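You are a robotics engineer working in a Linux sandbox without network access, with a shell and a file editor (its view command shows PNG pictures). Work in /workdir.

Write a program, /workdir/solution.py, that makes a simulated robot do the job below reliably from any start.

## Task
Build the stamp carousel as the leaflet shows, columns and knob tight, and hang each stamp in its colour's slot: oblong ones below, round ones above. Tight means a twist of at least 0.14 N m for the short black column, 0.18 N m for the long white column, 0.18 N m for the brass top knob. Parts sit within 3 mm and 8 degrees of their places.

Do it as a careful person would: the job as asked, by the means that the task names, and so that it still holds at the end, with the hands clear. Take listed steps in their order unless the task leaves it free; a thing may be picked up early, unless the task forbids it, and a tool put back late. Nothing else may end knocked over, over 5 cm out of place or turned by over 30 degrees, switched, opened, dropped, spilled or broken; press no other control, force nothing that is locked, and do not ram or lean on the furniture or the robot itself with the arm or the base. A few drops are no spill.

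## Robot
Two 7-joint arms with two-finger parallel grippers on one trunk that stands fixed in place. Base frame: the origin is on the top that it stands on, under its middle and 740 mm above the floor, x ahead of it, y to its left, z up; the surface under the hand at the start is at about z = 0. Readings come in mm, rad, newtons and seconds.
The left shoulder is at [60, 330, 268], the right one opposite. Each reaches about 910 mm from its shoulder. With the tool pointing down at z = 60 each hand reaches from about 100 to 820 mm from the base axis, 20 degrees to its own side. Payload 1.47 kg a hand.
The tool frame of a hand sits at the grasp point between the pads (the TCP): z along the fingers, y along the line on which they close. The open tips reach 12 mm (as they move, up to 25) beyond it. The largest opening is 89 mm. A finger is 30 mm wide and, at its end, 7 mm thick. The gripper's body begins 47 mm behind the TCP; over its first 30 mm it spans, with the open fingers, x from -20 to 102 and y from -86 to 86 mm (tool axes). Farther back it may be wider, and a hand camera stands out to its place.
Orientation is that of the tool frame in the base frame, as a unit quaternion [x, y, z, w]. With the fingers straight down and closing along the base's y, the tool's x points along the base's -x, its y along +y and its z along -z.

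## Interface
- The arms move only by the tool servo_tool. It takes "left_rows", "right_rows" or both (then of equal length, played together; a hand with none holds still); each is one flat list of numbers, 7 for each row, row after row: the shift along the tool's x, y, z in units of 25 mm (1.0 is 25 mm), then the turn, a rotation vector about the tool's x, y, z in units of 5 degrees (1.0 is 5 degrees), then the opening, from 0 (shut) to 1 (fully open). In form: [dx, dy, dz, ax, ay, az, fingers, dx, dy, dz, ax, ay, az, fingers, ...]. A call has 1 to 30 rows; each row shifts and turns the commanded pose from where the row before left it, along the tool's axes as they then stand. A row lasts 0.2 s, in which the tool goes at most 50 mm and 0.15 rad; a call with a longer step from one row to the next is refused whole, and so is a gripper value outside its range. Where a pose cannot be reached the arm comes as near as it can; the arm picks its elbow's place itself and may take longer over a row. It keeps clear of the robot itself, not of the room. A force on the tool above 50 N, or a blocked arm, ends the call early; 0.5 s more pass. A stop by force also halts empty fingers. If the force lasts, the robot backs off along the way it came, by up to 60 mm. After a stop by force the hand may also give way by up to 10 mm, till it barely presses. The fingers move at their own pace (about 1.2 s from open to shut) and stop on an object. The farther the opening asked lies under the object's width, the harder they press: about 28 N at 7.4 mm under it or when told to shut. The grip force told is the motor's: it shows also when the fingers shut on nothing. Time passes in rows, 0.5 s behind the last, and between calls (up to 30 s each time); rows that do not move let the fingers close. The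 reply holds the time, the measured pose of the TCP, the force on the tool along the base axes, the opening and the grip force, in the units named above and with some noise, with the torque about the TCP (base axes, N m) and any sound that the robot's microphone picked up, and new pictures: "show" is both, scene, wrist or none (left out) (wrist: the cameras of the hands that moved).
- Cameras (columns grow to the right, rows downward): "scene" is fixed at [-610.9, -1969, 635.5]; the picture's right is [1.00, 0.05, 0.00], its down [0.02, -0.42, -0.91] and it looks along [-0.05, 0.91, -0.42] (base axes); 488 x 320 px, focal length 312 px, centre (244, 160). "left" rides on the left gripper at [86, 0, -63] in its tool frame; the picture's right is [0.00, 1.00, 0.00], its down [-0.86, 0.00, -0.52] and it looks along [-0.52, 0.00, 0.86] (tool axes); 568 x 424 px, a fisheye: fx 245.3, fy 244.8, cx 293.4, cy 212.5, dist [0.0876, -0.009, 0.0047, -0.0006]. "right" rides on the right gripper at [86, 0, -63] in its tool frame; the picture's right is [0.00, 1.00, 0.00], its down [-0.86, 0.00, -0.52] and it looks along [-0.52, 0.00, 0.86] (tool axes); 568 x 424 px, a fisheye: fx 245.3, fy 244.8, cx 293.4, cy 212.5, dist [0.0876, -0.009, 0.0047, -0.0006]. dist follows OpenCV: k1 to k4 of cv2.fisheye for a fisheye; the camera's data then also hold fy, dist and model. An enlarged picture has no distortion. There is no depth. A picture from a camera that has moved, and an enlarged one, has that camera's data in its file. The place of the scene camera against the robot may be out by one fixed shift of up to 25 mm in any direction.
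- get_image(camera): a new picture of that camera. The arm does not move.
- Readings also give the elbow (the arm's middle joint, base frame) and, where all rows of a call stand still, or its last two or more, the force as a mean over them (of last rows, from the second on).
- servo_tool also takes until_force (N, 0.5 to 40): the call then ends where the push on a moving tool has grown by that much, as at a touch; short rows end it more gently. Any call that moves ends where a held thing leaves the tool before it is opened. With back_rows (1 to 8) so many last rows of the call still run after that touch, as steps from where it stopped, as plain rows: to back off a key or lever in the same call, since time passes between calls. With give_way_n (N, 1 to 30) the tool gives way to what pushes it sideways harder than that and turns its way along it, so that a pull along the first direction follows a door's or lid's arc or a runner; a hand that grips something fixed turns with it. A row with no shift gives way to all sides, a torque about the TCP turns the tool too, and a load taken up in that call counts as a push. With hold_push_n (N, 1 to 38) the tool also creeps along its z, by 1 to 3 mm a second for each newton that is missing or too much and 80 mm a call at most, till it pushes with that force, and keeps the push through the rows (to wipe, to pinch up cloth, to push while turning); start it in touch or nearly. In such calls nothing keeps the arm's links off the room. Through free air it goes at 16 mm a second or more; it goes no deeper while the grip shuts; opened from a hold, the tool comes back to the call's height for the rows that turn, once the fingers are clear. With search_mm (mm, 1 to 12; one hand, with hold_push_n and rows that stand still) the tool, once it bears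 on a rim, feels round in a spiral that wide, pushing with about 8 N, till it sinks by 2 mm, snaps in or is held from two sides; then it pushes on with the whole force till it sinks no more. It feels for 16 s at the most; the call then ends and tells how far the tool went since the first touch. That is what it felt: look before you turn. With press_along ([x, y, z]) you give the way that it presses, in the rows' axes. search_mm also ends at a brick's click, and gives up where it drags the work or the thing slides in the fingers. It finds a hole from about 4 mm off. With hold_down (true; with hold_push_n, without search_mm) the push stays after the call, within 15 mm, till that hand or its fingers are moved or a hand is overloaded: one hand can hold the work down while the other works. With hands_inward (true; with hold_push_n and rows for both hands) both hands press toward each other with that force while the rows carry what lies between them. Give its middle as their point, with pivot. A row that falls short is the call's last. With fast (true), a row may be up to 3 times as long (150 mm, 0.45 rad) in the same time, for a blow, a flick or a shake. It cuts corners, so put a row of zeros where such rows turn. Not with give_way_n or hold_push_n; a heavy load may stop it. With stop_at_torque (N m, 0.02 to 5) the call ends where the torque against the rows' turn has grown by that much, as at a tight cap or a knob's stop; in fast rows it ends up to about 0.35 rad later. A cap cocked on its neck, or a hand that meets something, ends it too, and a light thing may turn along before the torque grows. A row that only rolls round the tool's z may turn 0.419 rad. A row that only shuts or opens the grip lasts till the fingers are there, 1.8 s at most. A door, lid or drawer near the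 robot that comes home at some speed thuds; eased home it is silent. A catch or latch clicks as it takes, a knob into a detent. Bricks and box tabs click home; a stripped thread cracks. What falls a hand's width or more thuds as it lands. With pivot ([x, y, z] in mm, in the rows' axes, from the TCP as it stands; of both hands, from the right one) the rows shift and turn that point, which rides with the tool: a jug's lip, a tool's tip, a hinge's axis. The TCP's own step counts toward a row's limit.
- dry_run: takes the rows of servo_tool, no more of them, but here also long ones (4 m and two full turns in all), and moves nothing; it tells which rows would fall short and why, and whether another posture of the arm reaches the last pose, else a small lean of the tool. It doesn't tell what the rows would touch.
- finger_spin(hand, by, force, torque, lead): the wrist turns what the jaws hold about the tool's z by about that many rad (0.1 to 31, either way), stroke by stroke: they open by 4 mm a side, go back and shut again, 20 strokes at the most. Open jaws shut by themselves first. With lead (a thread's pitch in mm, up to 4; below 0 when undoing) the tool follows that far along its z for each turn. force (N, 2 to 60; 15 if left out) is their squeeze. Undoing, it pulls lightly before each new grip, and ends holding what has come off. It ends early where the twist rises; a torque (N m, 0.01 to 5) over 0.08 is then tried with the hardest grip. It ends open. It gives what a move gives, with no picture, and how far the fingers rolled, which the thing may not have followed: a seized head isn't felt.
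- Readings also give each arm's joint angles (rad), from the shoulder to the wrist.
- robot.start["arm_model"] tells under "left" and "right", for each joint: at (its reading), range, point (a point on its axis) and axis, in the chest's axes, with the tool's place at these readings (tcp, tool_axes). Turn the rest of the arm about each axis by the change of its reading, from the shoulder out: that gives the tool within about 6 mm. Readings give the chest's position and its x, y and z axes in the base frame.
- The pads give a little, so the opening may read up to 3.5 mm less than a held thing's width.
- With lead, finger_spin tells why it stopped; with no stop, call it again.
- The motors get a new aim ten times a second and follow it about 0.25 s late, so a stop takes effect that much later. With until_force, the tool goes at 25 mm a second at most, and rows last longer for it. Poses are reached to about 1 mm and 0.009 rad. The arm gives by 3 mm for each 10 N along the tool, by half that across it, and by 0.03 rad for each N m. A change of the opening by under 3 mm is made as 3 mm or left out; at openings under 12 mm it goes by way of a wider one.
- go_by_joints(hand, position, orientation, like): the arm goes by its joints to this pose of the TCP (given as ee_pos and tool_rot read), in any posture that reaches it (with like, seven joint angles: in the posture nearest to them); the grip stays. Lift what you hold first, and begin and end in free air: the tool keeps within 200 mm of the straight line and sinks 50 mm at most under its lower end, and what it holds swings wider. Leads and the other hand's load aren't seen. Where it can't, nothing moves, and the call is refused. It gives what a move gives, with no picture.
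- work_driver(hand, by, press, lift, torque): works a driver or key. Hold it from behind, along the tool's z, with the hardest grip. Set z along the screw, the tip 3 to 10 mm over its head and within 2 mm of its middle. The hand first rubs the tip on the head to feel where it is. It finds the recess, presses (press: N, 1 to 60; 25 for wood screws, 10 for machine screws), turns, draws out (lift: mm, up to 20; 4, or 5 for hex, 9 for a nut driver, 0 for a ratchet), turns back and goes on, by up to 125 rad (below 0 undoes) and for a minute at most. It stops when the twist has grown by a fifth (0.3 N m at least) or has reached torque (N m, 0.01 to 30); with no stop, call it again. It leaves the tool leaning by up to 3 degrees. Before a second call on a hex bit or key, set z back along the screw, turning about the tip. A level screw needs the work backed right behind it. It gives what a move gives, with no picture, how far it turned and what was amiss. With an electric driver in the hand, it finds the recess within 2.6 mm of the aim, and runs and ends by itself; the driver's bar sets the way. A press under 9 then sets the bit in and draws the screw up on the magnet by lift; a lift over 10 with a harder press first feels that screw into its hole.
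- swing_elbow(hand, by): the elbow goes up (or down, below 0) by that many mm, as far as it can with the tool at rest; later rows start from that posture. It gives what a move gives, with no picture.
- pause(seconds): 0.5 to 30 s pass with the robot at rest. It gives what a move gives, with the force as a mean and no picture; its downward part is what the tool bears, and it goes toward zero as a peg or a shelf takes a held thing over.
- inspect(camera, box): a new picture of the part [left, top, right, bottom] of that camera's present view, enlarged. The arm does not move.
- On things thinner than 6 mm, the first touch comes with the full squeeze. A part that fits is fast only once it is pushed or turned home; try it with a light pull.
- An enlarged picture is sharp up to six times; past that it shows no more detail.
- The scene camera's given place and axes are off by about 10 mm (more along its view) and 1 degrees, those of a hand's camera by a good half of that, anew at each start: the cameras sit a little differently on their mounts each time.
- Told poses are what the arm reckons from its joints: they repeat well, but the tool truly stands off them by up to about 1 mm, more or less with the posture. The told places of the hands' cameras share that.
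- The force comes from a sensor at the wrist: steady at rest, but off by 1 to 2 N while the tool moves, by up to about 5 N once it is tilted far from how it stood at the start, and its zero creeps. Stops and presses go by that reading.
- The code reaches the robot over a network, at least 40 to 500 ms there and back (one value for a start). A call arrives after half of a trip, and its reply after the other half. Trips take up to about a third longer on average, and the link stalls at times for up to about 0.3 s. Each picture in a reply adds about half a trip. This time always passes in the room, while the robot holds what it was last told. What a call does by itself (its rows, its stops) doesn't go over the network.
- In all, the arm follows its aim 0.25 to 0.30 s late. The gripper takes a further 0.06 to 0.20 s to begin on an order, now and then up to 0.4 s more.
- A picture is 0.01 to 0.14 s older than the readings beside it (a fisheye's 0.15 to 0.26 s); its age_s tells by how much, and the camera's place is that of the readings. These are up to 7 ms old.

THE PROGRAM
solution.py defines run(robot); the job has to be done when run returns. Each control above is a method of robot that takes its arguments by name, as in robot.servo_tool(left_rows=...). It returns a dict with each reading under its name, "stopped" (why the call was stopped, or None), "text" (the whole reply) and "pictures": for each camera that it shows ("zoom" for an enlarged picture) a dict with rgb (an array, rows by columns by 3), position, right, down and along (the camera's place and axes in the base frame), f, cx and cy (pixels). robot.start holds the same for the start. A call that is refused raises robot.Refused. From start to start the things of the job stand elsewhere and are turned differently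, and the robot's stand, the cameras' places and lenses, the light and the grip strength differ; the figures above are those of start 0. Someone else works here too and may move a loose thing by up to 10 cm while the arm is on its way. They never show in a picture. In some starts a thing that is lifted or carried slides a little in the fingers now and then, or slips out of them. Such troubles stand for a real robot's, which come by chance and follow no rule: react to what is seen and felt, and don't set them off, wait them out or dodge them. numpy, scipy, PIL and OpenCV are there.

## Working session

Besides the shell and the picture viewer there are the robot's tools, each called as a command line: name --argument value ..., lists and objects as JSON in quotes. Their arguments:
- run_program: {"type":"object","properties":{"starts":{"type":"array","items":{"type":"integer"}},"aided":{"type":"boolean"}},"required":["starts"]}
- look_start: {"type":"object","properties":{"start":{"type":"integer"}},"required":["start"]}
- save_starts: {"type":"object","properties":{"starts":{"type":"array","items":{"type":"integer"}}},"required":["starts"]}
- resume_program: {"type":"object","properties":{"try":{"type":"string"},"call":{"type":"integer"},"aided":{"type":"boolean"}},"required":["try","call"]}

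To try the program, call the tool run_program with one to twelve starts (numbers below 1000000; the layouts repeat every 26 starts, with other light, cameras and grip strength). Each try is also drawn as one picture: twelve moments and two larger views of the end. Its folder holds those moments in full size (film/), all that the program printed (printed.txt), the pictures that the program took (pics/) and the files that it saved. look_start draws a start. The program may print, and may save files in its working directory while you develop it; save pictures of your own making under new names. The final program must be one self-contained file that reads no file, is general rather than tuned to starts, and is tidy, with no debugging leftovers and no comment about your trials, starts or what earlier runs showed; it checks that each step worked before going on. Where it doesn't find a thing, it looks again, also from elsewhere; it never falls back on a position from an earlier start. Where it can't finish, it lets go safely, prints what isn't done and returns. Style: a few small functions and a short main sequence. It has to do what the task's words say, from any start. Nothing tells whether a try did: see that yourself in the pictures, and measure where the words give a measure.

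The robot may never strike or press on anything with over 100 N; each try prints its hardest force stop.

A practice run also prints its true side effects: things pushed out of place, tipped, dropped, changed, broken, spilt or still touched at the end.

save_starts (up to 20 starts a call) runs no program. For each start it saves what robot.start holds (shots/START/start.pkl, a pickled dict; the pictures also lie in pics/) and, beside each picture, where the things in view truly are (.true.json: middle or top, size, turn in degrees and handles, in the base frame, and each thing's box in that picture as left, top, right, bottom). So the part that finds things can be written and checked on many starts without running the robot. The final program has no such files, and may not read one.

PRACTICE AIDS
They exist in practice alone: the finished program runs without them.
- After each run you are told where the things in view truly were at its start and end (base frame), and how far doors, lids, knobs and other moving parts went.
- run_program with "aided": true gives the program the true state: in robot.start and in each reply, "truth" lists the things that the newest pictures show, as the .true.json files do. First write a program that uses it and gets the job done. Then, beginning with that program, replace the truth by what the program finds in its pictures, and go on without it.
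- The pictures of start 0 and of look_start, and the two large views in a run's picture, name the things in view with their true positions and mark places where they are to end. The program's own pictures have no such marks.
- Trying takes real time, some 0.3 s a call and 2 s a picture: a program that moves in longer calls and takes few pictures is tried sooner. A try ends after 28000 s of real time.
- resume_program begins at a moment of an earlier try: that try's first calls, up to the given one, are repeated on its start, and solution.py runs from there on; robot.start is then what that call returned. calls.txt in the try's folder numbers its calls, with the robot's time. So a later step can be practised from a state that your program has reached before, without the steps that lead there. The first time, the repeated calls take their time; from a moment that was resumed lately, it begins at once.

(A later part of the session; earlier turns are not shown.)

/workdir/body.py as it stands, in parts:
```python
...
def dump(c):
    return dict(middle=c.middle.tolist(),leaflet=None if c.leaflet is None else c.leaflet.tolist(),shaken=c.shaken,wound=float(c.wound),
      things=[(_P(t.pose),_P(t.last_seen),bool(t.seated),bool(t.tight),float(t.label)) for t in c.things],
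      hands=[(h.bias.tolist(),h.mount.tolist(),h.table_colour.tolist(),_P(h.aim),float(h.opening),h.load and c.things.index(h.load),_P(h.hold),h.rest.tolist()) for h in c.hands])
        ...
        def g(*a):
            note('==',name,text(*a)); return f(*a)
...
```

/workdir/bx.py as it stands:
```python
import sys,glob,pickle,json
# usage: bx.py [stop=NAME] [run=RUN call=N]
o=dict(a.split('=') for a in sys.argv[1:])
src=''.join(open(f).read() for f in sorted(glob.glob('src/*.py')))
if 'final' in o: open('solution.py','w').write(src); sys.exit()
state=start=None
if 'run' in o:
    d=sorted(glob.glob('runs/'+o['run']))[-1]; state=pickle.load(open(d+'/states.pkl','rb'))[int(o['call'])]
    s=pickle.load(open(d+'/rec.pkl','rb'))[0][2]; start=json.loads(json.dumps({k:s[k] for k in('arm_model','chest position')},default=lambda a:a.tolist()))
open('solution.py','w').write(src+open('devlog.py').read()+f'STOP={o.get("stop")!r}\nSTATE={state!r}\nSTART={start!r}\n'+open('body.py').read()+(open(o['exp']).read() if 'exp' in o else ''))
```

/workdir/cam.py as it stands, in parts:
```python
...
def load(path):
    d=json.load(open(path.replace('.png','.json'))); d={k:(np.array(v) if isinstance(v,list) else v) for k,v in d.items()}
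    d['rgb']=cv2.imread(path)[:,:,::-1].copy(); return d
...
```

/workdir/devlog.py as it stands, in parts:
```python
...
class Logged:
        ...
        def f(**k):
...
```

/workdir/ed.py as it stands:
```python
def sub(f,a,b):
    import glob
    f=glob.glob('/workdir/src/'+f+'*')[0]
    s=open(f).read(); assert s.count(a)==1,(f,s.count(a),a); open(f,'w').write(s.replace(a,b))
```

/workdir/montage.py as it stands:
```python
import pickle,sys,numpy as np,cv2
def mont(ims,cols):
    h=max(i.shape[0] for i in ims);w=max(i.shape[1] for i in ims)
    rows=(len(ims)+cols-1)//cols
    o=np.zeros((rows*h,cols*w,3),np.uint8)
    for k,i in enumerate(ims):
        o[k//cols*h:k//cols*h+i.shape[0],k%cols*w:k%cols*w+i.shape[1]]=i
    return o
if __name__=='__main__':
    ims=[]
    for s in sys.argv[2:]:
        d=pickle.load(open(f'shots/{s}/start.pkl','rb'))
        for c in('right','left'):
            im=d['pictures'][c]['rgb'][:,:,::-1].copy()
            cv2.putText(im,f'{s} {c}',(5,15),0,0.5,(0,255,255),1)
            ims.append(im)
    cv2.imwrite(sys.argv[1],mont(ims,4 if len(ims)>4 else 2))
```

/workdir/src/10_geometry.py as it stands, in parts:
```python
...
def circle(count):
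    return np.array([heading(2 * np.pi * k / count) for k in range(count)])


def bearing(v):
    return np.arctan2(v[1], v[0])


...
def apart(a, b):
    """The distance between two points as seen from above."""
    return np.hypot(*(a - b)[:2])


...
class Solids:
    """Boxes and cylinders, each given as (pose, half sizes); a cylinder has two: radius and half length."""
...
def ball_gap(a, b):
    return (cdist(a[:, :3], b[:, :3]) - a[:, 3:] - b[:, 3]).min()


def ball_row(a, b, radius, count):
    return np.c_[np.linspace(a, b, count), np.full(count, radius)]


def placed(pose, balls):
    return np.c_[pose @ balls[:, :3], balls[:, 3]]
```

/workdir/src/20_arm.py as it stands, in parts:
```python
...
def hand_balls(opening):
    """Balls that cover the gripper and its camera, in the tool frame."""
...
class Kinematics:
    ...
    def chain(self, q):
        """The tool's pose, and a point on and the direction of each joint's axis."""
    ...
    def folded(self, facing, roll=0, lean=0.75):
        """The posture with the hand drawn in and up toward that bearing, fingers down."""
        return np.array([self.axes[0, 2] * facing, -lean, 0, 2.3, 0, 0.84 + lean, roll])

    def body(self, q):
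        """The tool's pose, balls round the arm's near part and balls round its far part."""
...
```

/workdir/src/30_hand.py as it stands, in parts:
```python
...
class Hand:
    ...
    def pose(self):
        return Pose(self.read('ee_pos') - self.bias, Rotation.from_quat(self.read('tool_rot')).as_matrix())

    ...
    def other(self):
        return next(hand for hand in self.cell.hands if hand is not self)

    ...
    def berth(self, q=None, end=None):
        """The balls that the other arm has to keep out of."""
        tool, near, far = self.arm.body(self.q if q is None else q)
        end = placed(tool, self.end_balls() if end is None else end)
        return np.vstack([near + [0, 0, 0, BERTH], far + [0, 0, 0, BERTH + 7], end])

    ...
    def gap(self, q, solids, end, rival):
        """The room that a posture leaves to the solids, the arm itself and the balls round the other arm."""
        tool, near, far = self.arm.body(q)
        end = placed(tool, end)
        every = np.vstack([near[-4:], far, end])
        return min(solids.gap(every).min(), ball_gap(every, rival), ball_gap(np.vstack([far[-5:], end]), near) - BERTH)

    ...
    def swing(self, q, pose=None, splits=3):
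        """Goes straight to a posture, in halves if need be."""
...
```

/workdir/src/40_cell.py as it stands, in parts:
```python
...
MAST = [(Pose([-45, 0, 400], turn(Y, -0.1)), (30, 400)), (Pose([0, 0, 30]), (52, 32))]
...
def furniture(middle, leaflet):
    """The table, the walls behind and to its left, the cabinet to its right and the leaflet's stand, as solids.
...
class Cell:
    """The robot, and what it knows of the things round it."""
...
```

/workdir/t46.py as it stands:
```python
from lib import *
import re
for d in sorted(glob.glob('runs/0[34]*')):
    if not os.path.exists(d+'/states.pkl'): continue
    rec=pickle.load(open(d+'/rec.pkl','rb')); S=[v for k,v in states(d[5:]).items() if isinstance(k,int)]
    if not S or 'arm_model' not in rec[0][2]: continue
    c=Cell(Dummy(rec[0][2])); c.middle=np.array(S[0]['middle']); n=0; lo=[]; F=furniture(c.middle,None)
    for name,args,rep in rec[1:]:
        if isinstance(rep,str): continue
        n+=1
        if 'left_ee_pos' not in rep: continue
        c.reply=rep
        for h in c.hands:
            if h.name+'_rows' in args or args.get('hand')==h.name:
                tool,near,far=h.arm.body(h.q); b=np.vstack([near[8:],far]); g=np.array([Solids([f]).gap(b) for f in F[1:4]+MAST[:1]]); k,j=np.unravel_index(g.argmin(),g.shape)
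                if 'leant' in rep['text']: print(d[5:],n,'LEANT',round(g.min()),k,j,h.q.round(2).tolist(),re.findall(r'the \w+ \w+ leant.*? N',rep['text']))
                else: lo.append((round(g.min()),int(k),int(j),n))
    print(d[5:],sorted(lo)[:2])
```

```bash
cd /workdir; cat > t67.py <<'E'
from lib import *
ims=[]
for d in('runs/043_start57','runs/043_start14'):
    M,chest,out=pickle.load(open(d+'/arms.pkl','rb'))
    for p,qs in out:
        im=p['rgb'][:,:,::-1].copy(); s=1000/im.shape[1]; im=cv2.resize(im,None,fx=s,fy=s); A=np.array([p['right'],p['down'],p['along']])
        for name,q in zip(('left','right'),qs):
            arm=Kinematics(M[name],np.array(chest)); t,n,f=arm.body(q)
            for b in np.vstack([n[6:],f[:8]]):
                l=A@(b[:3]-p['position']); u=(l[:2]/l[2]*p['f']+[p['cx'],p['cy']])*s
                cv2.circle(im,tuple(u.astype(int).tolist()),int(b[3]/l[2]*p['f']*s),(255,0,255),1)
        ims.append(im); print(im.shape,p['position'])
cv2.imwrite('v/a.png',np.vstack(ims))
E
python3 t67.py
```

```text
(656, 1000, 3) [-1129.3   552.6  1490.8]
(656, 1000, 3) [-1211.2   430.2  1319.3]
```

View /workdir/v/a.png

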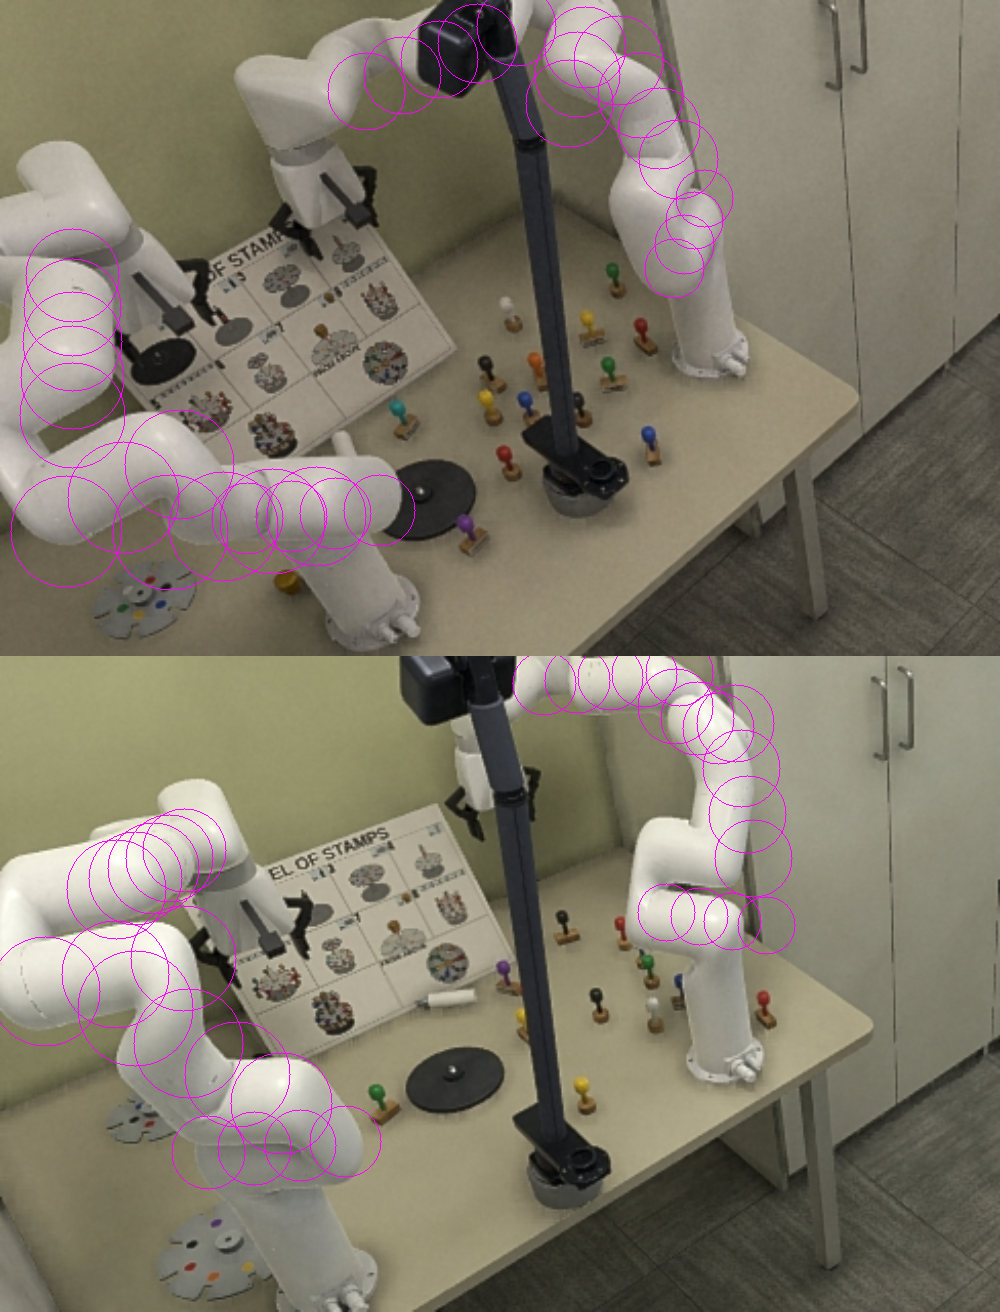

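```bash
cd /workdir; cat > e_arm.py <<'E'

def run(robot):
    cell=Cell(robot); out=[]
    sc=robot.start['pictures']['scene']
    def shot(h):
        t,p,a=h.arm.chain(h.q)
        P=np.array([(p[1]+p[3]+p[4]+t.p)/4])-sc['position']; l=P@np.array([sc['right'],sc['down'],sc['along']]).T
        u,v=(l[0,:2]/l[0,2]*sc['f']+[sc['cx'],sc['cy']]); k=400/l[0,2]*sc['f']
        box=[int(max(0,u-k)),int(max(0,v-.8*k)),int(min(488,u+k)),int(min(320,v+.8*k))]
        r=robot.inspect(camera='scene',box=box); out.append((r['pictures']['zoom'],h.name,h.q))
    L,R=cell.hands
    for facing in (0.0,-0.6,-1.2,-1.8):
        L.swing(L.arm.folded(facing*.7,0,0.6)); shot(L)
    L.swing(L.arm.folded(0,0,0.6))
    for facing in (0.5,0,0.9,1.3):
        R.swing(R.arm.folded(facing,0,0.6)); shot(R)
    _pickle.dump((robot.start['arm_model'],robot.start['chest position'],out),open('arms.pkl','wb'))
E
python3 bx.py exp=e_arm.py; python3 - <<'E'
import json,pickle
for n in list(range(52))+[57,64,65,76,83,90,91,102,109,116,117,128,135,161]:
    s=pickle.load(open(f'/workdir/shots/{n}/start.pkl','rb')); p=s['pictures']['scene']['position']
    if abs(p[1])<1500 and p[0]<-500: print(n,n%26,p)
E
grep -n "middle" t12.py | head
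```

```text
4 4 [-1061.9   437.6  1508.5]
8 8 [-876.1  411.2 1566.1]
10 10 [-1046.4   504.6  1495.7]
14 14 [-1211.2   430.2  1319.3]
31 5 [-1567.7 -1497.7   793.9]
32 6 [-969.3  353.1 1503.4]
39 13 [-1266.4   351.2  1215.4]
45 19 [-934.6  454.1 1480.7]
57 5 [-1129.3   552.6  1490.8]
161 5 [-1241.    402.7  1514.7]
41:    c.middle=A[1]; c.base.pose=Pose(c.middle)
53:            if Solids(c.fixed()[1:]+[(c.base.pose,(100,50))]).gap(b).min()>22 and min(apart(p.p,h.arm.shoulder) for h in c.hands)>105 and p.p[0]>c.middle[0]-300: t.pose=p; return
54:    for t in c.lost(): scatter(t,lambda:upright(c.middle+[rng.uniform(-230,220),rng.uniform(-50,330) if 'stamp' not in t.name else rng.uniform(-400,0),0],rng.uniform(0,7))@t.kind.rests[0])
```

```bash
cd /workdir; tail -18 solution.py; ls runs | tail -4; sed -n 1,60p t12.py | cut -c1-260
```

```text
    finally: robot.close(); _pickle.dump(_states,open('states.pkl','wb'))

def run(robot):
    cell=Cell(robot); out=[]
    sc=robot.start['pictures']['scene']
    def shot(h):
        t,p,a=h.arm.chain(h.q)
        P=np.array([(p[1]+p[3]+p[4]+t.p)/4])-sc['position']; l=P@np.array([sc['right'],sc['down'],sc['along']]).T
        u,v=(l[0,:2]/l[0,2]*sc['f']+[sc['cx'],sc['cy']]); k=400/l[0,2]*sc['f']
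        box=[int(max(0,u-k)),int(max(0,v-.8*k)),int(min(488,u+k)),int(min(320,v+.8*k))]
        r=robot.inspect(camera='scene',box=box); out.append((r['pictures']['zoom'],h.name,h.q))
    L,R=cell.hands
    for facing in (0.0,-0.6,-1.2,-1.8):
        L.swing(L.arm.folded(facing*.7,0,0.6)); shot(L)
    L.swing(L.arm.folded(0,0,0.6))
    for facing in (0.5,0,0.9,1.3):
        R.swing(R.arm.folded(facing,0,0.6)); shot(R)
    _pickle.dump((robot.start['arm_model'],robot.start['chest position'],out),open('arms.pkl','wb'))
042_start77
042_start79
043_start14
043_start57
# planner mock over layouts:  t12.py [layouts...]   env SEED, V
from mock import *
import sys,lib
BASES={0:(320,168),1:(317,112),2:(320,111),3:(317,110),4:(322,115),5:(167,160),6:(320,15),7:(320,18),8:(317,10),9:(322,110),10:(318,108),11:(275,160),12:(322,12),13:(320,-92),14:(320,10),15:(323,9),16:(322,8),17:(322,108),18:(318,164),19:(322,70),20:(320,113),
G=lib.__dict__; Hand.look=lambda s:None; V=os.environ.get('V'); SEED=int(os.environ.get('SEED',0))
for f in('review','check_target','check_hold','check_carousel','find_carousel'): G[f]=lambda *a:None
def fitted(cell,hand,tool):
    for s in way_in(hand.load)[1:]+[0]: hand.slide(tool+s)
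    w=hand.width; hand.load.tight=True; hand.give_up_load(); hand.grip(w+10)
G['hang']=G['screw_on']=G['slip_on']=fitted
def foc(cell,views,t): t.seated=True; return True
G['lose']=lambda t:None; G['find_on_carousel']=foc; G['missing']=lambda *a:False
def close_on(s,thing,pose,width,excess=3,f=Hand.close_on):
    s.cell.robot.held[s.name]=width; f(s,thing,pose,width)
Hand.close_on=close_on
def servo(s,f=Mock.servo_tool,**k):
    r=f(s,**k)
    for h in('left','right'):
        if h+'_rows' in k and k[h+'_rows'][-1]==0: r[h+"_grip_width"]=s.held.get(h,32)
    return r
Mock.servo_tool=servo
LOG=[]
def logged(name,text):
    f=G[name]
    def g(*a): LOG.append(text(*a)); V and print(LOG[-1]); return f(*a)
    G[name]=g
short=lambda t:''.join(w[:2] for w in t.name.split()[:2])
def desc(c,p):
    lean=np.degrees(np.arccos(min(1,-p.tool().axis[2]))); play=(p.opening-p.width)/2
    return f"{p.hand.name[0].upper()}{short(p.thing)}"+(f'/l{lean:.0f}' if lean>2 else '')+(f'/p{play:.0f}' if play<8 else '')
logged('take',desc); logged('set_down',lambda c,h:'DOWN'); logged('hand_over',lambda c,h,*a:'>')
G['print']=lambda *a,**k:(LOG.append('!'+a[0][14:50]) if a and str(a[0]).startswith('Try') else __builtins__.print(*a,**k))
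def found(n):
    f=sorted(glob.glob(f'/workdir/found/{n}.pkl')); return pickle.load(open(f[0],'rb')) if f else {}
def setup(n):
    rng=np.random.default_rng(100*SEED+n); m=Mock(n); m.held={}; c=Cell(m); T=truth(n); F=found(n)
    for hand in c.hands:
        foot = hand.arm.shoulder * [1, 1, 0]
        b=bearing(hand.pose.p - foot); hand.slide(Pose(foot + 290 * heading(max(b,0) if hand.side>0 else b) + 360 * Z, hand.pose.R))
    A=pickle.load(open(f'/workdir/found/all{n}.pkl','rb')) if os.path.exists(f'/workdir/found/all{n}.pkl') else ({},np.array([*BASES[n%26],0.]),np.array([*BASES[n%26],0.])+[219,-20,0])
    c.middle=A[1]; c.base.pose=Pose(c.middle)
    for h in c.hands: choose_rest(c,h)
    c.leaflet=A[2]
    for t in c.things[1:]:
        t.label=2
        if t.name in A[0]: t.pose=Pose(*A[0][t.name])
        elif t.name in T and 'column' not in t.name and 'knob' not in t.name:
            t.pose=upright([*T[t.name]['centre'][:2],0],np.radians(T[t.name]['yaw']-(90 if 'oblong' in t.name else 0)))
        elif t.name in F: t.pose=Pose(*F[t.name])
    def scatter(t,draw):
        while True:
            t.pose=None; p=draw(); b=placed(p,t.kind.balls)
            if Solids(c.fixed()[1:]+[(c.base.pose,(100,50))]).gap(b).min()>22 and min(apart(p.p,h.arm.shoulder) for h in c.hands)>105 and p.p[0]>c.middle[0]-300: t.pose=p; return
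    for t in c.lost(): scatter(t,lambda:upright(c.middle+[rng.uniform(-230,220),rng.uniform(-50,330) if 'stamp' not in t.name else rng.uniform(-400,0),0],rng.uniform(0,7))@t.kind.rests[0])
    if SEED>=10:
        for k in rng.choice(np.arange(1,20),3,replace=False):
            t=c.things[k]; p0=t.pose.p*[1,1,0]; scatter(t,lambda:upright(p0+[*rng.uniform(-70,70,2),0],rng.uniform(0,7))@t.kind.rests[rng.integers(len(t.kind.rests))])
    return m,c
if __name__=='__main__':
  for n in map(int,sys.argv[1:] or range(26)):
```

run_program --starts '[4]'

```text
start 4: the program ran to its end; ended at 21 s after 17 calls; force stops 0; side effects: none; picture: runs/044_start4/film.png
truly, at the start (base frame, mm): large slotted disc middle [251.0, 469.0, 8.0], turned 33.0 degrees; red oblong stamp middle [336.0, -18.0, 33.0], turned 150.0 degrees; orange oblong stamp middle [124.0, 100.0, 33.0], turned -27.0 degrees; yellow oblong stamp middle [432.0, 184.0, 33.0], turned 121.0 degrees; green oblong stamp middle [166.0, -276.0, 33.0], turned 121.0 degrees; teal oblong stamp middle [403.0, -347.0, 33.0], turned -168.0 degrees; blue oblong stamp middle [263.0, 3.0, 33.0], turned -4.0 degrees; purple oblong stamp middle [249.0, -167.0, 33.0], turned 143.0 degrees; black oblong stamp middle [478.0, -219.0, 33.0], turned 23.0 degrees; small slotted disc middle [589.0, 523.0, 8.0], turned 108.0 degrees; red round stamp middle [398.0, -116.0, 33.0], turned -141.0 degrees; white round stamp middle [464.0, -59.0, 33.0], turned 96.0 degrees; yellow round stamp middle [389.0, -182.0, 33.0], turned -129.0 degrees; blue round stamp middle [447.0, 68.0, 33.0], turned -79.0 degrees; black round stamp middle [312.0, -177.0, 33.0], turned 9.0 degrees; short black column middle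 [358.0, 256.0, 13.0], turned 64.0 degrees
truly, at the end (base frame, mm): large slotted disc middle [251.0, 469.0, 8.0], turned 33.0 degrees; red oblong stamp middle [336.0, -18.0, 33.0], turned 150.0 degrees; orange oblong stamp middle [124.0, 100.0, 33.0], turned -27.0 degrees; yellow oblong stamp middle [432.0, 184.0, 33.0], turned 121.0 degrees; green oblong stamp middle [166.0, -276.0, 33.0], turned 121.0 degrees; teal oblong stamp middle [403.0, -347.0, 33.0], turned -168.0 degrees; blue oblong stamp middle [263.0, 3.0, 33.0], turned -4.0 degrees; purple oblong stamp middle [249.0, -167.0, 33.0], turned 143.0 degrees; black oblong stamp middle [478.0, -219.0, 33.0], turned 23.0 degrees; small slotted disc middle [589.0, 523.0, 8.0], turned 108.0 degrees; red round stamp middle [398.0, -116.0, 33.0], turned -141.0 degrees; white round stamp middle [464.0, -59.0, 33.0], turned 96.0 degrees; green round stamp middle [53.0, -125.0, 33.0], turned -87.0 degrees; yellow round stamp middle [389.0, -182.0, 33.0], turned -129.0 degrees; blue round stamp middle [447.0, 68.0, 33.0], turned -79.0 degrees; black round stamp middle [312.0, -177.0, 33.0], turned 9.0 degrees
```

```bash
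cd /workdir; cat > t67.py <<'E'
from lib import *
ims=[]
M,chest,out=pickle.load(open('runs/044_start4/arms.pkl','rb'))
def body(self,q):
    tool, points, axes = self.chain(q)
    shoulder, elbow, wrist = points[1], points[3], points[4]
    along = axes[4] * np.sign(axes[4] @ (wrist - elbow))
    a=axes*self.axes[0,2]
    foot = shoulder * [1, 1, 0]
    near = [ball_row(shoulder + 88 * a[1], shoulder - 40 * a[1], 48, 3),
            ball_row(0.67 * shoulder + 0.33 * points[2] + 55 * a[1], points[2], 59, 4)]
    far = [ball_row(elbow + 5 * a[3], elbow - 95 * a[3], 56, 3),
           ball_row(elbow - 90*a[3]+0.0*along, wrist - 220 * along, 52, 4)[1:],
           ball_row(wrist - 160 * along, wrist - 60 * along, 52, 3),
           ball_row(wrist - 40 * axes[5], wrist + 40 * axes[5], 48, 2),
           ball_row(tool @ [0, 0, -250], tool @ [0, 0, -175], 46, 3)]
    return tool, np.vstack(near), np.vstack(far)
if os.environ.get('SRC'): body=Kinematics.body
for p,name,q in out:
    im=p['rgb'][:,:,::-1].copy(); s=700/im.shape[1]; im=cv2.resize(im,None,fx=s,fy=s); A=np.array([p['right'],p['down'],p['along']])
    arm=Kinematics(M[name],np.array(chest)); t,n,f=body(arm,q)
    for b in np.vstack([n,f]):
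        l=A@(b[:3]-p['position']); u=(l[:2]/l[2]*p['f']+[p['cx'],p['cy']])*s
        cv2.circle(im,tuple(u.astype(int).tolist()),int(b[3]/l[2]*p['f']*s),(255,0,255),1)
    ims.append(cv2.resize(cv2.copyMakeBorder(im,0,max(0,560-im.shape[0]),0,0,0)[:560],(700,560)))
cv2.imwrite('v/a.png',np.vstack([np.hstack(ims[0:2]),np.hstack(ims[2:4])]))
cv2.imwrite('v/b.png',np.vstack([np.hstack(ims[4:6]),np.hstack(ims[6:8])]))
E
python3 t67.py
```

```text
(no output)
```

View /workdir/v/a.png

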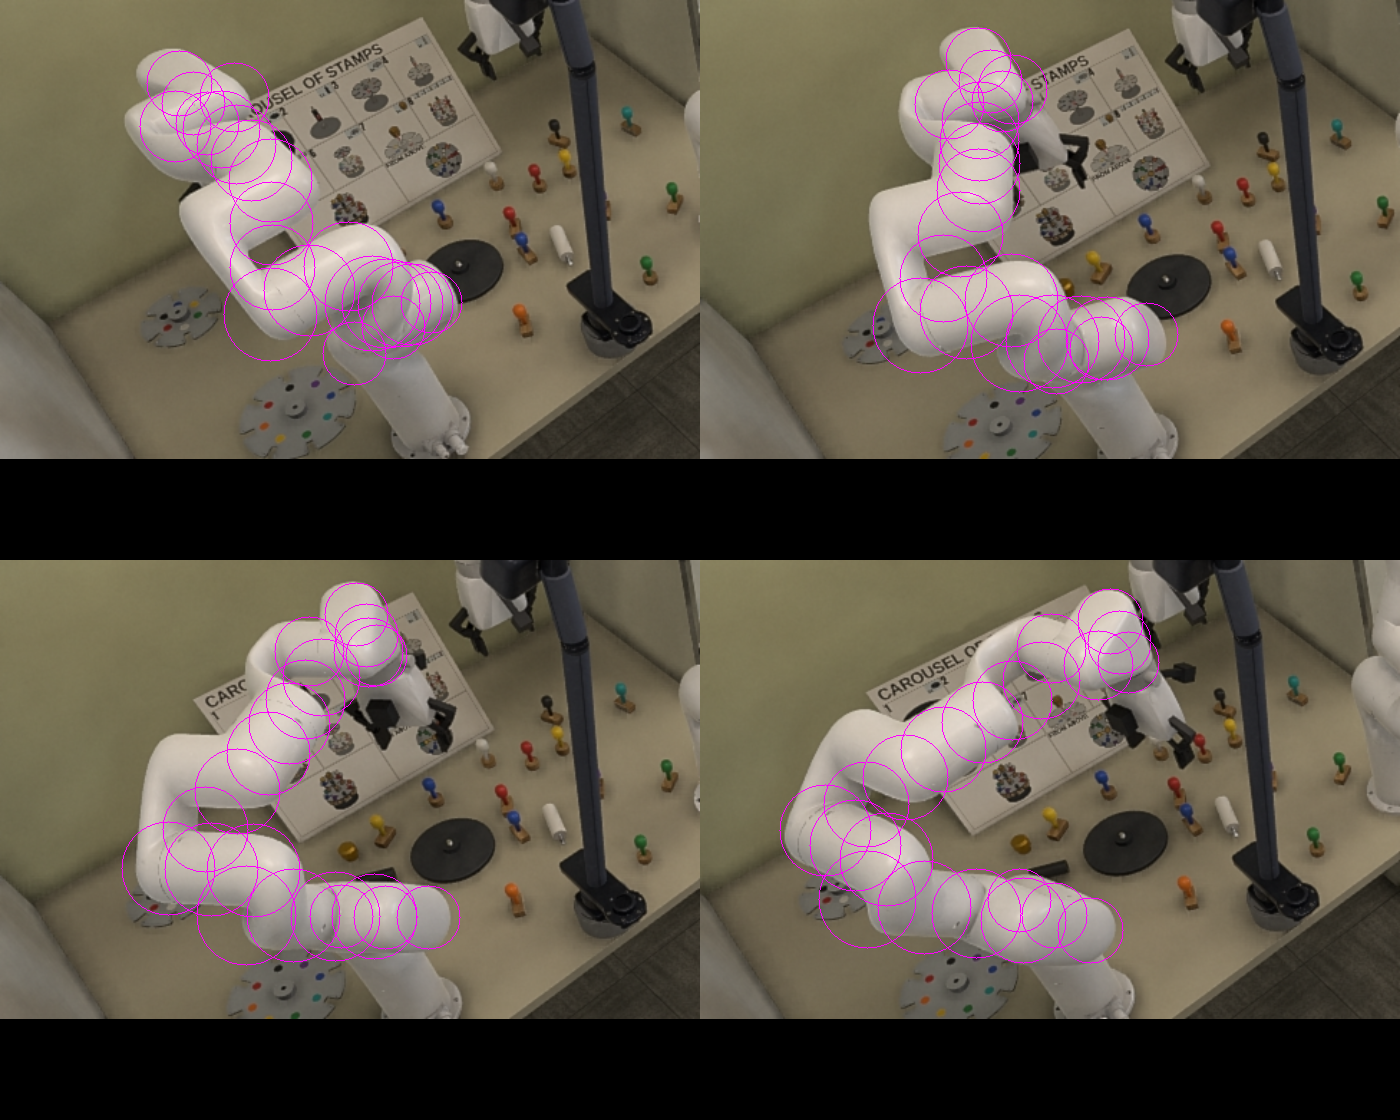

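View /workdir/v/b.png

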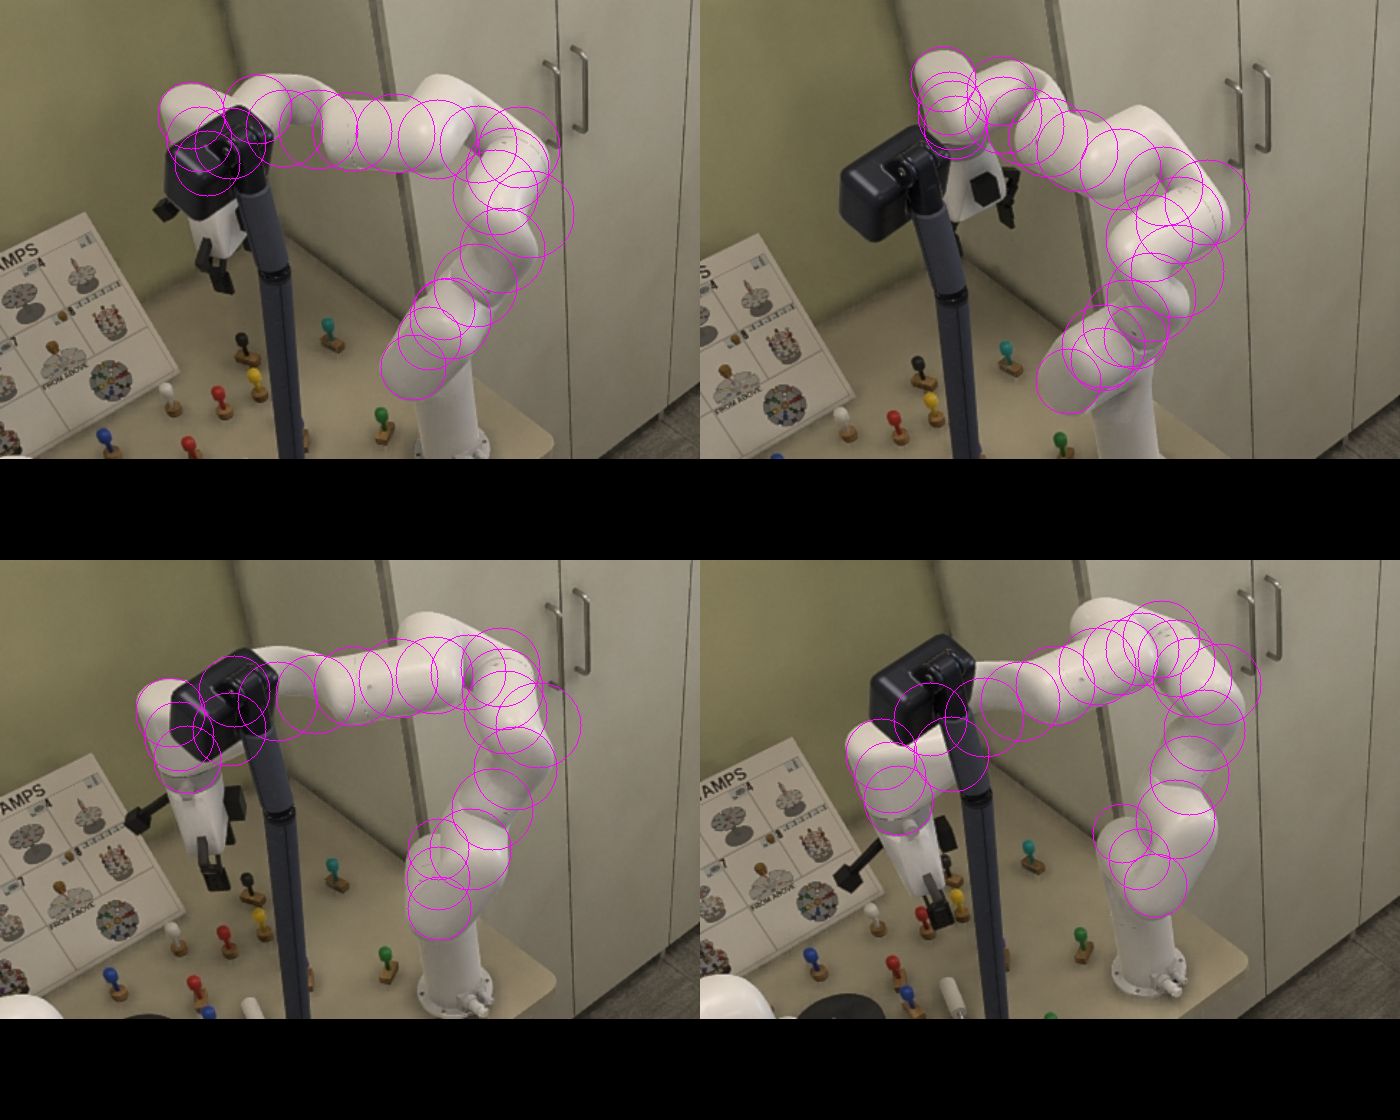

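```bash
cd /workdir; python3 - <<'E'
from ed import sub
sub('20','''        tool, points, axes = self.chain(q)
        shoulder, elbow, wrist = points[1], points[3], points[4]
        along = axes[4] * np.sign(axes[4] @ (wrist - elbow))
        foot = shoulder * [1, 1, 0]
        near = [ball_row(foot + 30 * Z, foot + 78 * Z, 67, 2), ball_row(foot + 125 * Z, shoulder, 55, 4),
                ball_row(shoulder - 88 * axes[1], shoulder + 72 * axes[1], 45, 4),
                ball_row(0.67 * shoulder + 0.33 * points[2] - 55 * axes[1], points[2], 59, 4)]
        far = [ball_row(elbow - 45 * axes[3], elbow + 85 * axes[3], 56, 3),
               ball_row(wrist - 300 * along, wrist - 60 * along, 52, 5),
               ball_row(wrist - 40 * axes[5], wrist + 40 * axes[5], 48, 2),
               ball_row(tool @ [0, 0, -250], tool @ [0, 0, -175], 46, 3)]
''','''        tool, points, axes = self.chain(q)
        shoulder, elbow, wrist = points[1], points[3], points[4]
        along = axes[4] * np.sign(axes[4] @ (wrist - elbow))
        foot, bend, out = shoulder * [1, 1, 0], wrist - 228 * along, -self.axes[0, 2] * axes  # the arms are mirror images
        near = [ball_row(foot + 30 * Z, foot + 78 * Z, 67, 2), ball_row(foot + 125 * Z, shoulder, 55, 4),
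                ball_row(shoulder - 88 * out[1], shoulder + 25 * out[1], 47, 3),
                ball_row(0.67 * shoulder + 0.33 * points[2] - 55 * out[1], points[2], 56, 4)]
        far = [ball_row(elbow - 5 * out[3], elbow + 85 * out[3], 56, 3),
               ball_row(elbow + 95 * out[3], bend + 92 * out[3], 46, 3)[1:],
               ball_row(bend + 30 * out[3], bend + 100 * along, 50, 3),
               ball_row(wrist - 75 * along + 45 * out[5], wrist + 55 * out[5], 45, 2),
               ball_row(wrist, tool @ [0, 0, -250], 46, 2), ball_row(tool @ [0, 0, -212], tool @ [0, 0, -175], 46, 2)]
''')
E
SRC=1 python3 t67.py; python3 t46.py | cut -c1-200
```

```text
030_start32 [(74, 1, 14, 62), (79, 2, 9, 114)]
031_start32 [(118, 1, 7, 1), (145, 1, 7, 2)]
032_start34 150 LEANT -14 1 7 [0.65, -0.87, -0.95, 3.06, -0.74, 0.56, 0.24] ['the left forearm leant on something, up to 92 N']
032_start34 151 LEANT -3 1 7 [0.61, -0.83, -0.89, 3.07, -0.66, 0.52, 0.19] ['the left forearm leant on something, up to 38 N']
032_start34 [(-10, 1, 7, 152), (13, 1, 7, 140)]
033_start31 [(-17, 2, 9, 44), (-13, 2, 9, 273)]
033_start34 [(-2, 2, 14, 234), (-2, 2, 14, 237)]
033_start35 [(43, 3, 4, 6), (50, 3, 15, 685)]
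034_start26 [(28, 2, 14, 235), (28, 2, 14, 238)]
034_start31 [(-17, 2, 7, 323), (-17, 2, 7, 324)]
034_start36 [(42, 3, 4, 6), (59, 2, 16, 75)]
034_start37 [(34, 2, 14, 5), (34, 2, 14, 104)]
034_start39 1 LEANT -6 1 7 [0.42, -0.63, 0.18, 2.22, 0.1, 1.54, -2.58] ['the left forearm leant on something, up to 35 N']
034_start39 [(5, 1, 7, 6), (12, 1, 7, 98)]
034_start47 [(23, 3, 16, 312), (24, 3, 16, 308)]
040_start28 [(28, 2, 16, 683), (41, 2, 16, 236)]
040_start29 [(17, 2, 16, 280), (17, 2, 16, 283)]
040_start30 [(34, 2, 16, 388), (43, 3, 4, 6)]
040_start38 [(35, 2, 14, 576), (36, 2, 14, 573)]
040_start40 [(36, 1, 7, 1), (43, 3, 4, 31)]
040_start41 [(37, 1, 7, 1), (38, 1, 7, 636)]
041_start42 [(38, 1, 7, 622), (49, 2, 14, 31)]
041_start43 [(7, 2, 14, 643), (8, 2, 14, 640)]
041_start44 [(53, 2, 14, 227), (53, 2, 16, 93)]
041_start45 [(1, 1, 7, 1), (4, 2, 14, 574)]
041_start46 [(19, 2, 16, 352), (21, 2, 16, 355)]
041_start48 [(22, 2, 14, 35), (26, 3, 18, 648)]
041_start49 [(34, 3, 16, 518), (35, 3, 16, 521)]
041_start50 1 LEANT -4 1 7 [0.19, -0.62, -0.1, 2.22, -0.06, 1.53, -3.03] ['the left forearm leant on something, up to 66 N']
041_start50 [(17, 1, 7, 534), (24, 1, 7, 461)]
041_start51 [(42, 3, 4, 6), (43, 3, 4, 74)]
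042_start52 [(25, 2, 14, 239), (26, 2, 14, 245)]
042_start56 [(32, 2, 14, 380), (33, 2, 14, 377)]
042_start57 48 LEANT 5 2 8 [0.97, -0.47, 0.09, 2.29, 0.04, 1.34, -1.47] ['the right forearm leant on something, up to 61 N']
042_start57 185 LEANT -27 2 8 [0.24, -0.13, -0.02, 2.9, -0.0, 0.37, 1.27] ['the right forearm leant on something, up to 34 N']
042_start57 188 LEANT -27 2 8 [0.24, -0.13, -0.02, 2.91, -0.0, 0.37, 1.27] ['the right forearm leant on something, up to 31 N']
042_start57 189 LEANT -26 2 8 [0.24, -0.14, -0.02, 2.91, -0.01, 0.36, 1.28] ['the right forearm leant on something, up to 17 N']
042_start57 190 LEANT -15 2 9 [0.23, -0.47, -0.01, 2.85, -0.0, 0.75, 1.28] ['the right forearm leant on something, up to 5 N']
042_start57 731 LEANT -14 2 7 [1.21, -0.38, 0.05, 2.23, -0.22, 1.22, -1.8] ['the right forearm leant on something, up to 17 N']
042_start57 732 LEANT -15 2 7 [1.22, -0.37, 0.05, 2.25, -0.23, 1.19, -1.84] ['the right forearm leant on something, up to 35 N']
042_start57 733 LEANT -14 2 7 [1.23, -0.39, 0.07, 2.15, -0.22, 1.3, -1.84] ['the right forearm leant on something, up to 29 N']
042_start57 734 LEANT 20 3 16 [1.48, -0.17, 0.05, 2.62, -0.28, 0.25, -2.71] ['the right forearm leant on something, up to 36 N']
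042_start57 748 LEANT -17 2 7 [1.27, -0.36, 0.04, 2.51, -0.1, 0.65, -2.3] ['the right forearm leant on something, up to 40 N']
042_start57 749 LEANT -13 2 7 [1.28, -0.34, 0.06, 2.48, -0.1, 0.67, -2.28] ['the right forearm leant on something, up to 47 N']
042_start57 [(-25, 2, 9, 443), (-24, 2, 8, 161)]
042_start66 1 LEANT -16 1 7 [0.9, -0.8, -0.55, 2.2, -0.38, 1.66, -2.68] ['the left forearm leant on something, up to 21 N']
042_start66 2 LEANT 147 2 9 [1.02, -0.68, -0.32, 2.22, -0.2, 1.58, -2.37] ['the left forearm leant on something, up to 9 N']
042_start66 [(32, 1, 7, 645), (33, 1, 7, 720)]
042_start70 [(10, 2, 9, 645), (11, 2, 8, 641)]
042_start75 [(25, 2, 13, 2), (32, 3, 16, 578)]
042_start77 [(20, 2, 18, 41), (41, 3, 18, 359)]
042_start79 [(15, 1, 7, 718), (19, 1, 7, 710)]
```

View /workdir/v/a.png

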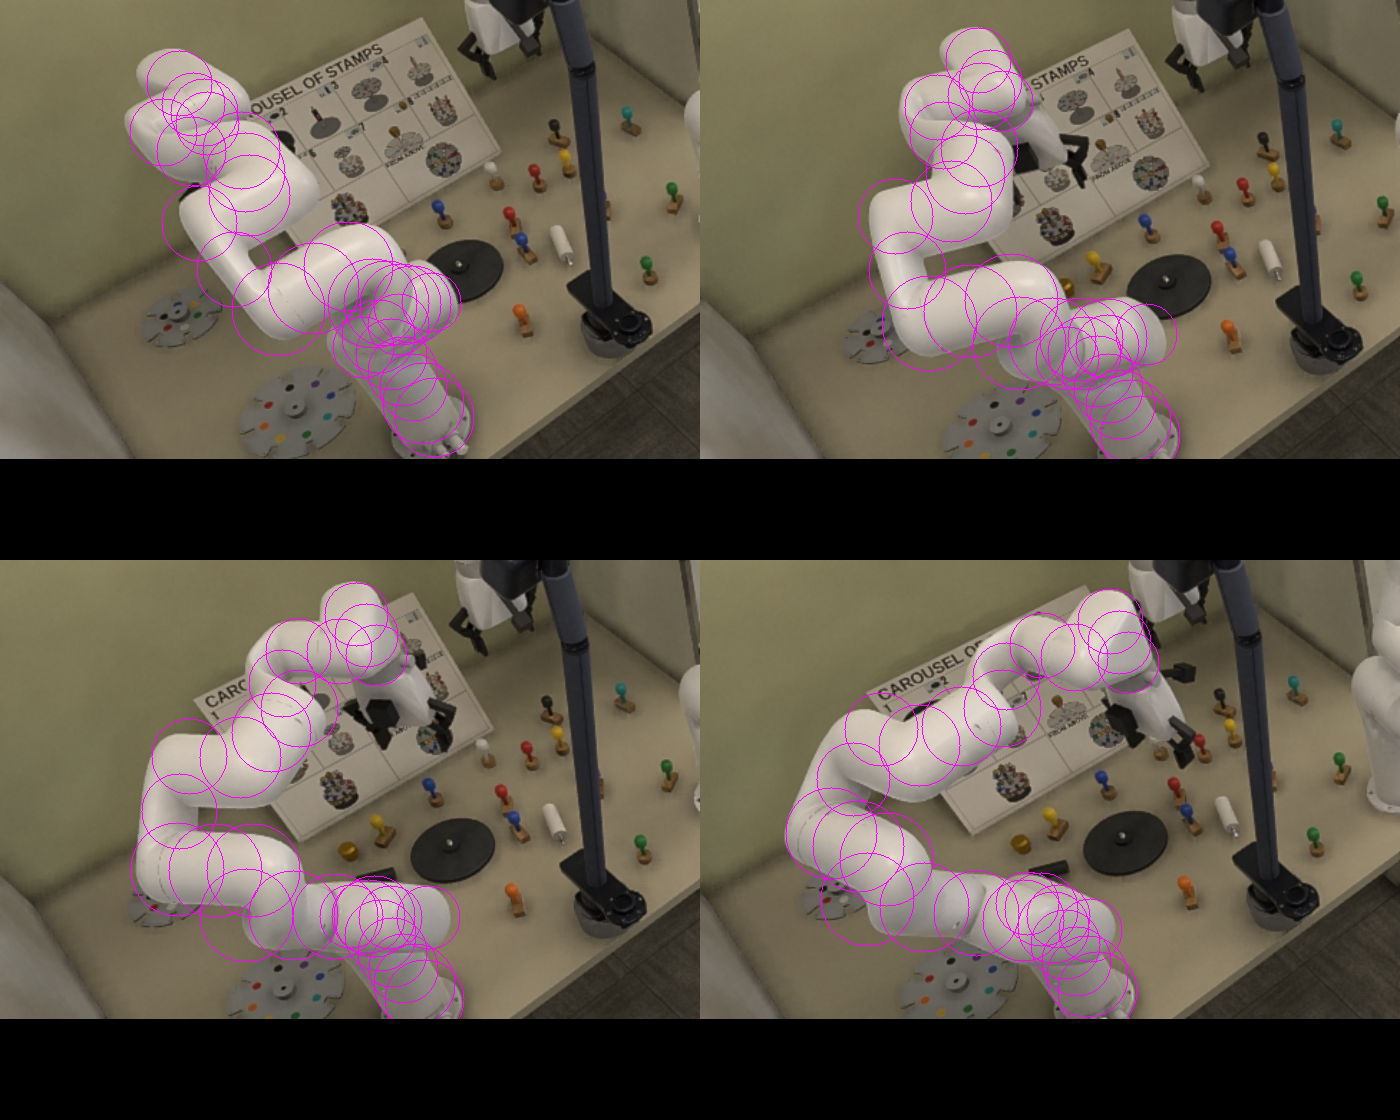

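```bash
cd /workdir; python3 - <<'E'
from ed import sub
sub('20','''               ball_row(elbow + 95 * out[3], bend + 92 * out[3], 46, 3)[1:],
               ball_row(bend + 30 * out[3], bend + 100 * along, 50, 3),''','''               ball_row(elbow + 84 * out[3], bend + 82 * out[3], 46, 3)[1:],
               ball_row(bend + 12 * out[3], bend + 100 * along, 52, 3),''')
E
cat > t68.py <<'E'
from lib import *
import sys
for n in sorted(map(int,os.listdir('shots')),key=lambda n:(n%26,n)) if 0 else list(range(26))+[57,64,65,76,161]:
    c=shot(n); A=pickle.load(open(f'found/all{n%26}.pkl','rb')); F=furniture(A[1],A[2]); S=Solids(F[1:]+MAST); o=f'{n} m{A[1][:2].round()}'
    for h in c.hands:
        facing=bearing(h.pose.p-h.arm.shoulder); f=max(facing,0.1) if h.side>0 else facing
        goal=h.arm.folded(f,h.q[6],float(sys.argv[1])); g=[]; rv=[]
        for q in list(np.linspace(h.q,goal,15))+[np.r_[goal[:6],r] for r in np.arange(-3,3,.4)]:
            t,ne,fa=h.arm.body(q); b=np.vstack([ne[-4:],fa,placed(t,hand_balls(89))]); g.append(S.gap(b).min()); rv.append(ball_gap(b,h.other.berth()))
        o+=f' | f{facing:5.2f} r{apart(h.pose.p,h.arm.shoulder):.0f} q2 {h.q[2]:5.2f} g0 {g[0]:3.0f} path {min(g[:15]):3.0f} roll {min(g[15:]):3.0f} riv {min(rv):3.0f}'
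        c.reply=dict(c.reply,**{h.name+'_joint angles':goal})
    print(o)
print(h.arm.chain(goal)[0].p, apart(h.arm.chain(goal)[0].p,h.arm.shoulder))
E
python3 t68.py 0.7
```

```text
0 m[318. 161.] | f 0.14 r322 q2  0.54 g0 112 path 112 roll 185 riv 145 | f 0.84 r495 q2  0.08 g0 109 path 109 roll 161 riv 178Traceback (most recent call last):
  File "/workdir/t68.py", line 4, in <module>
    c=shot(n); A=pickle.load(open(f'found/all{n%26}.pkl','rb')); F=furniture(A[1],A[2]); S=Solids(F[1:]+MAST); o=f'{n} m{A[1][:2].round()}'
                             ~~~~^^^^^^^^^^^^^^^^^^^^^^^^^^^^^
FileNotFoundError: [Errno 2] No such file or directory: 'found/all1.pkl'
```

```bash
cd /workdir; ls found; sed -n 4,5p t12.py | cut -c1-600; cat t63.py | cut -c1-250
```

```text
0.pkl
10.pkl
11.pkl
12.pkl
13.pkl
14.pkl
15.pkl
2.pkl
21.pkl
3.pkl
4.pkl
5.pkl
8.pkl
9.pkl
all0.pkl
all10.pkl
all11.pkl
all12.pkl
all13.pkl
all14.pkl
all15.pkl
all16.pkl
all17.pkl
all18.pkl
all19.pkl
all2.pkl
all20.pkl
all21.pkl
all22.pkl
all23.pkl
all24.pkl
all25.pkl
all3.pkl
all4.pkl
all5.pkl
all6.pkl
all7.pkl
all8.pkl
all9.pkl
BASES={0:(320,168),1:(317,112),2:(320,111),3:(317,110),4:(322,115),5:(167,160),6:(320,15),7:(320,18),8:(317,10),9:(322,110),10:(318,108),11:(275,160),12:(322,12),13:(320,-92),14:(320,10),15:(323,9),16:(322,8),17:(322,108),18:(318,164),19:(322,70),20:(320,113),21:(272,160),22:(278,56),23:(322,113),24:(320,-95),25:(320,116)}
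G=lib.__dict__; Hand.look=lambda s:None; V=os.environ.get('V'); SEED=int(os.environ.get('SEED',0))
# margins of the survey's finds
from lib import *
import sys
runs={}
for d in sorted(glob.glob('runs/0[2-9]*')):
    if os.path.exists(d+'/states.pkl') and pickle.load(open(d+'/rec.pkl','rb'))[0][2]['t']==0: runs[int(d.split('start')[1])%26]=d[5:]
for n in sorted(runs)[int(sys.argv[1])::2]:
    r,c,vs=surveyed(runs[n])
    for t in c.things[1:]: t.pose=None
    c.leaflet=find_leaflet(c,vs); finds=search(c,vs,LIKELY); o=[]
    pickle.dump(({t.name:(t.pose.p,t.pose.R) for t in c.things[1:] if t.pose},c.middle,c.leaflet),open(f'found/all{n}.pkl','wb'))
    for t in c.things[1:]:
        if not t.pose: o.append(t.name+' LOST'); continue
        m=t.kind.main.middle
        best=max(r for r,th,pp in finds if th is t and apart(pp.p,t.pose.p)<1e-6)
        other=max([r for r,th,pp in finds if th is t and (apart(pp@m,t.pose@m)>15 or pp.axis@t.pose.axis<.7)],default=0)
        if best<.5 or best-other<.2: o.append(f'{t.name[:9]} {best:.2f}/{other:.2f}')
    print(n,runs[n],*o,sep='; ',flush=True)
```

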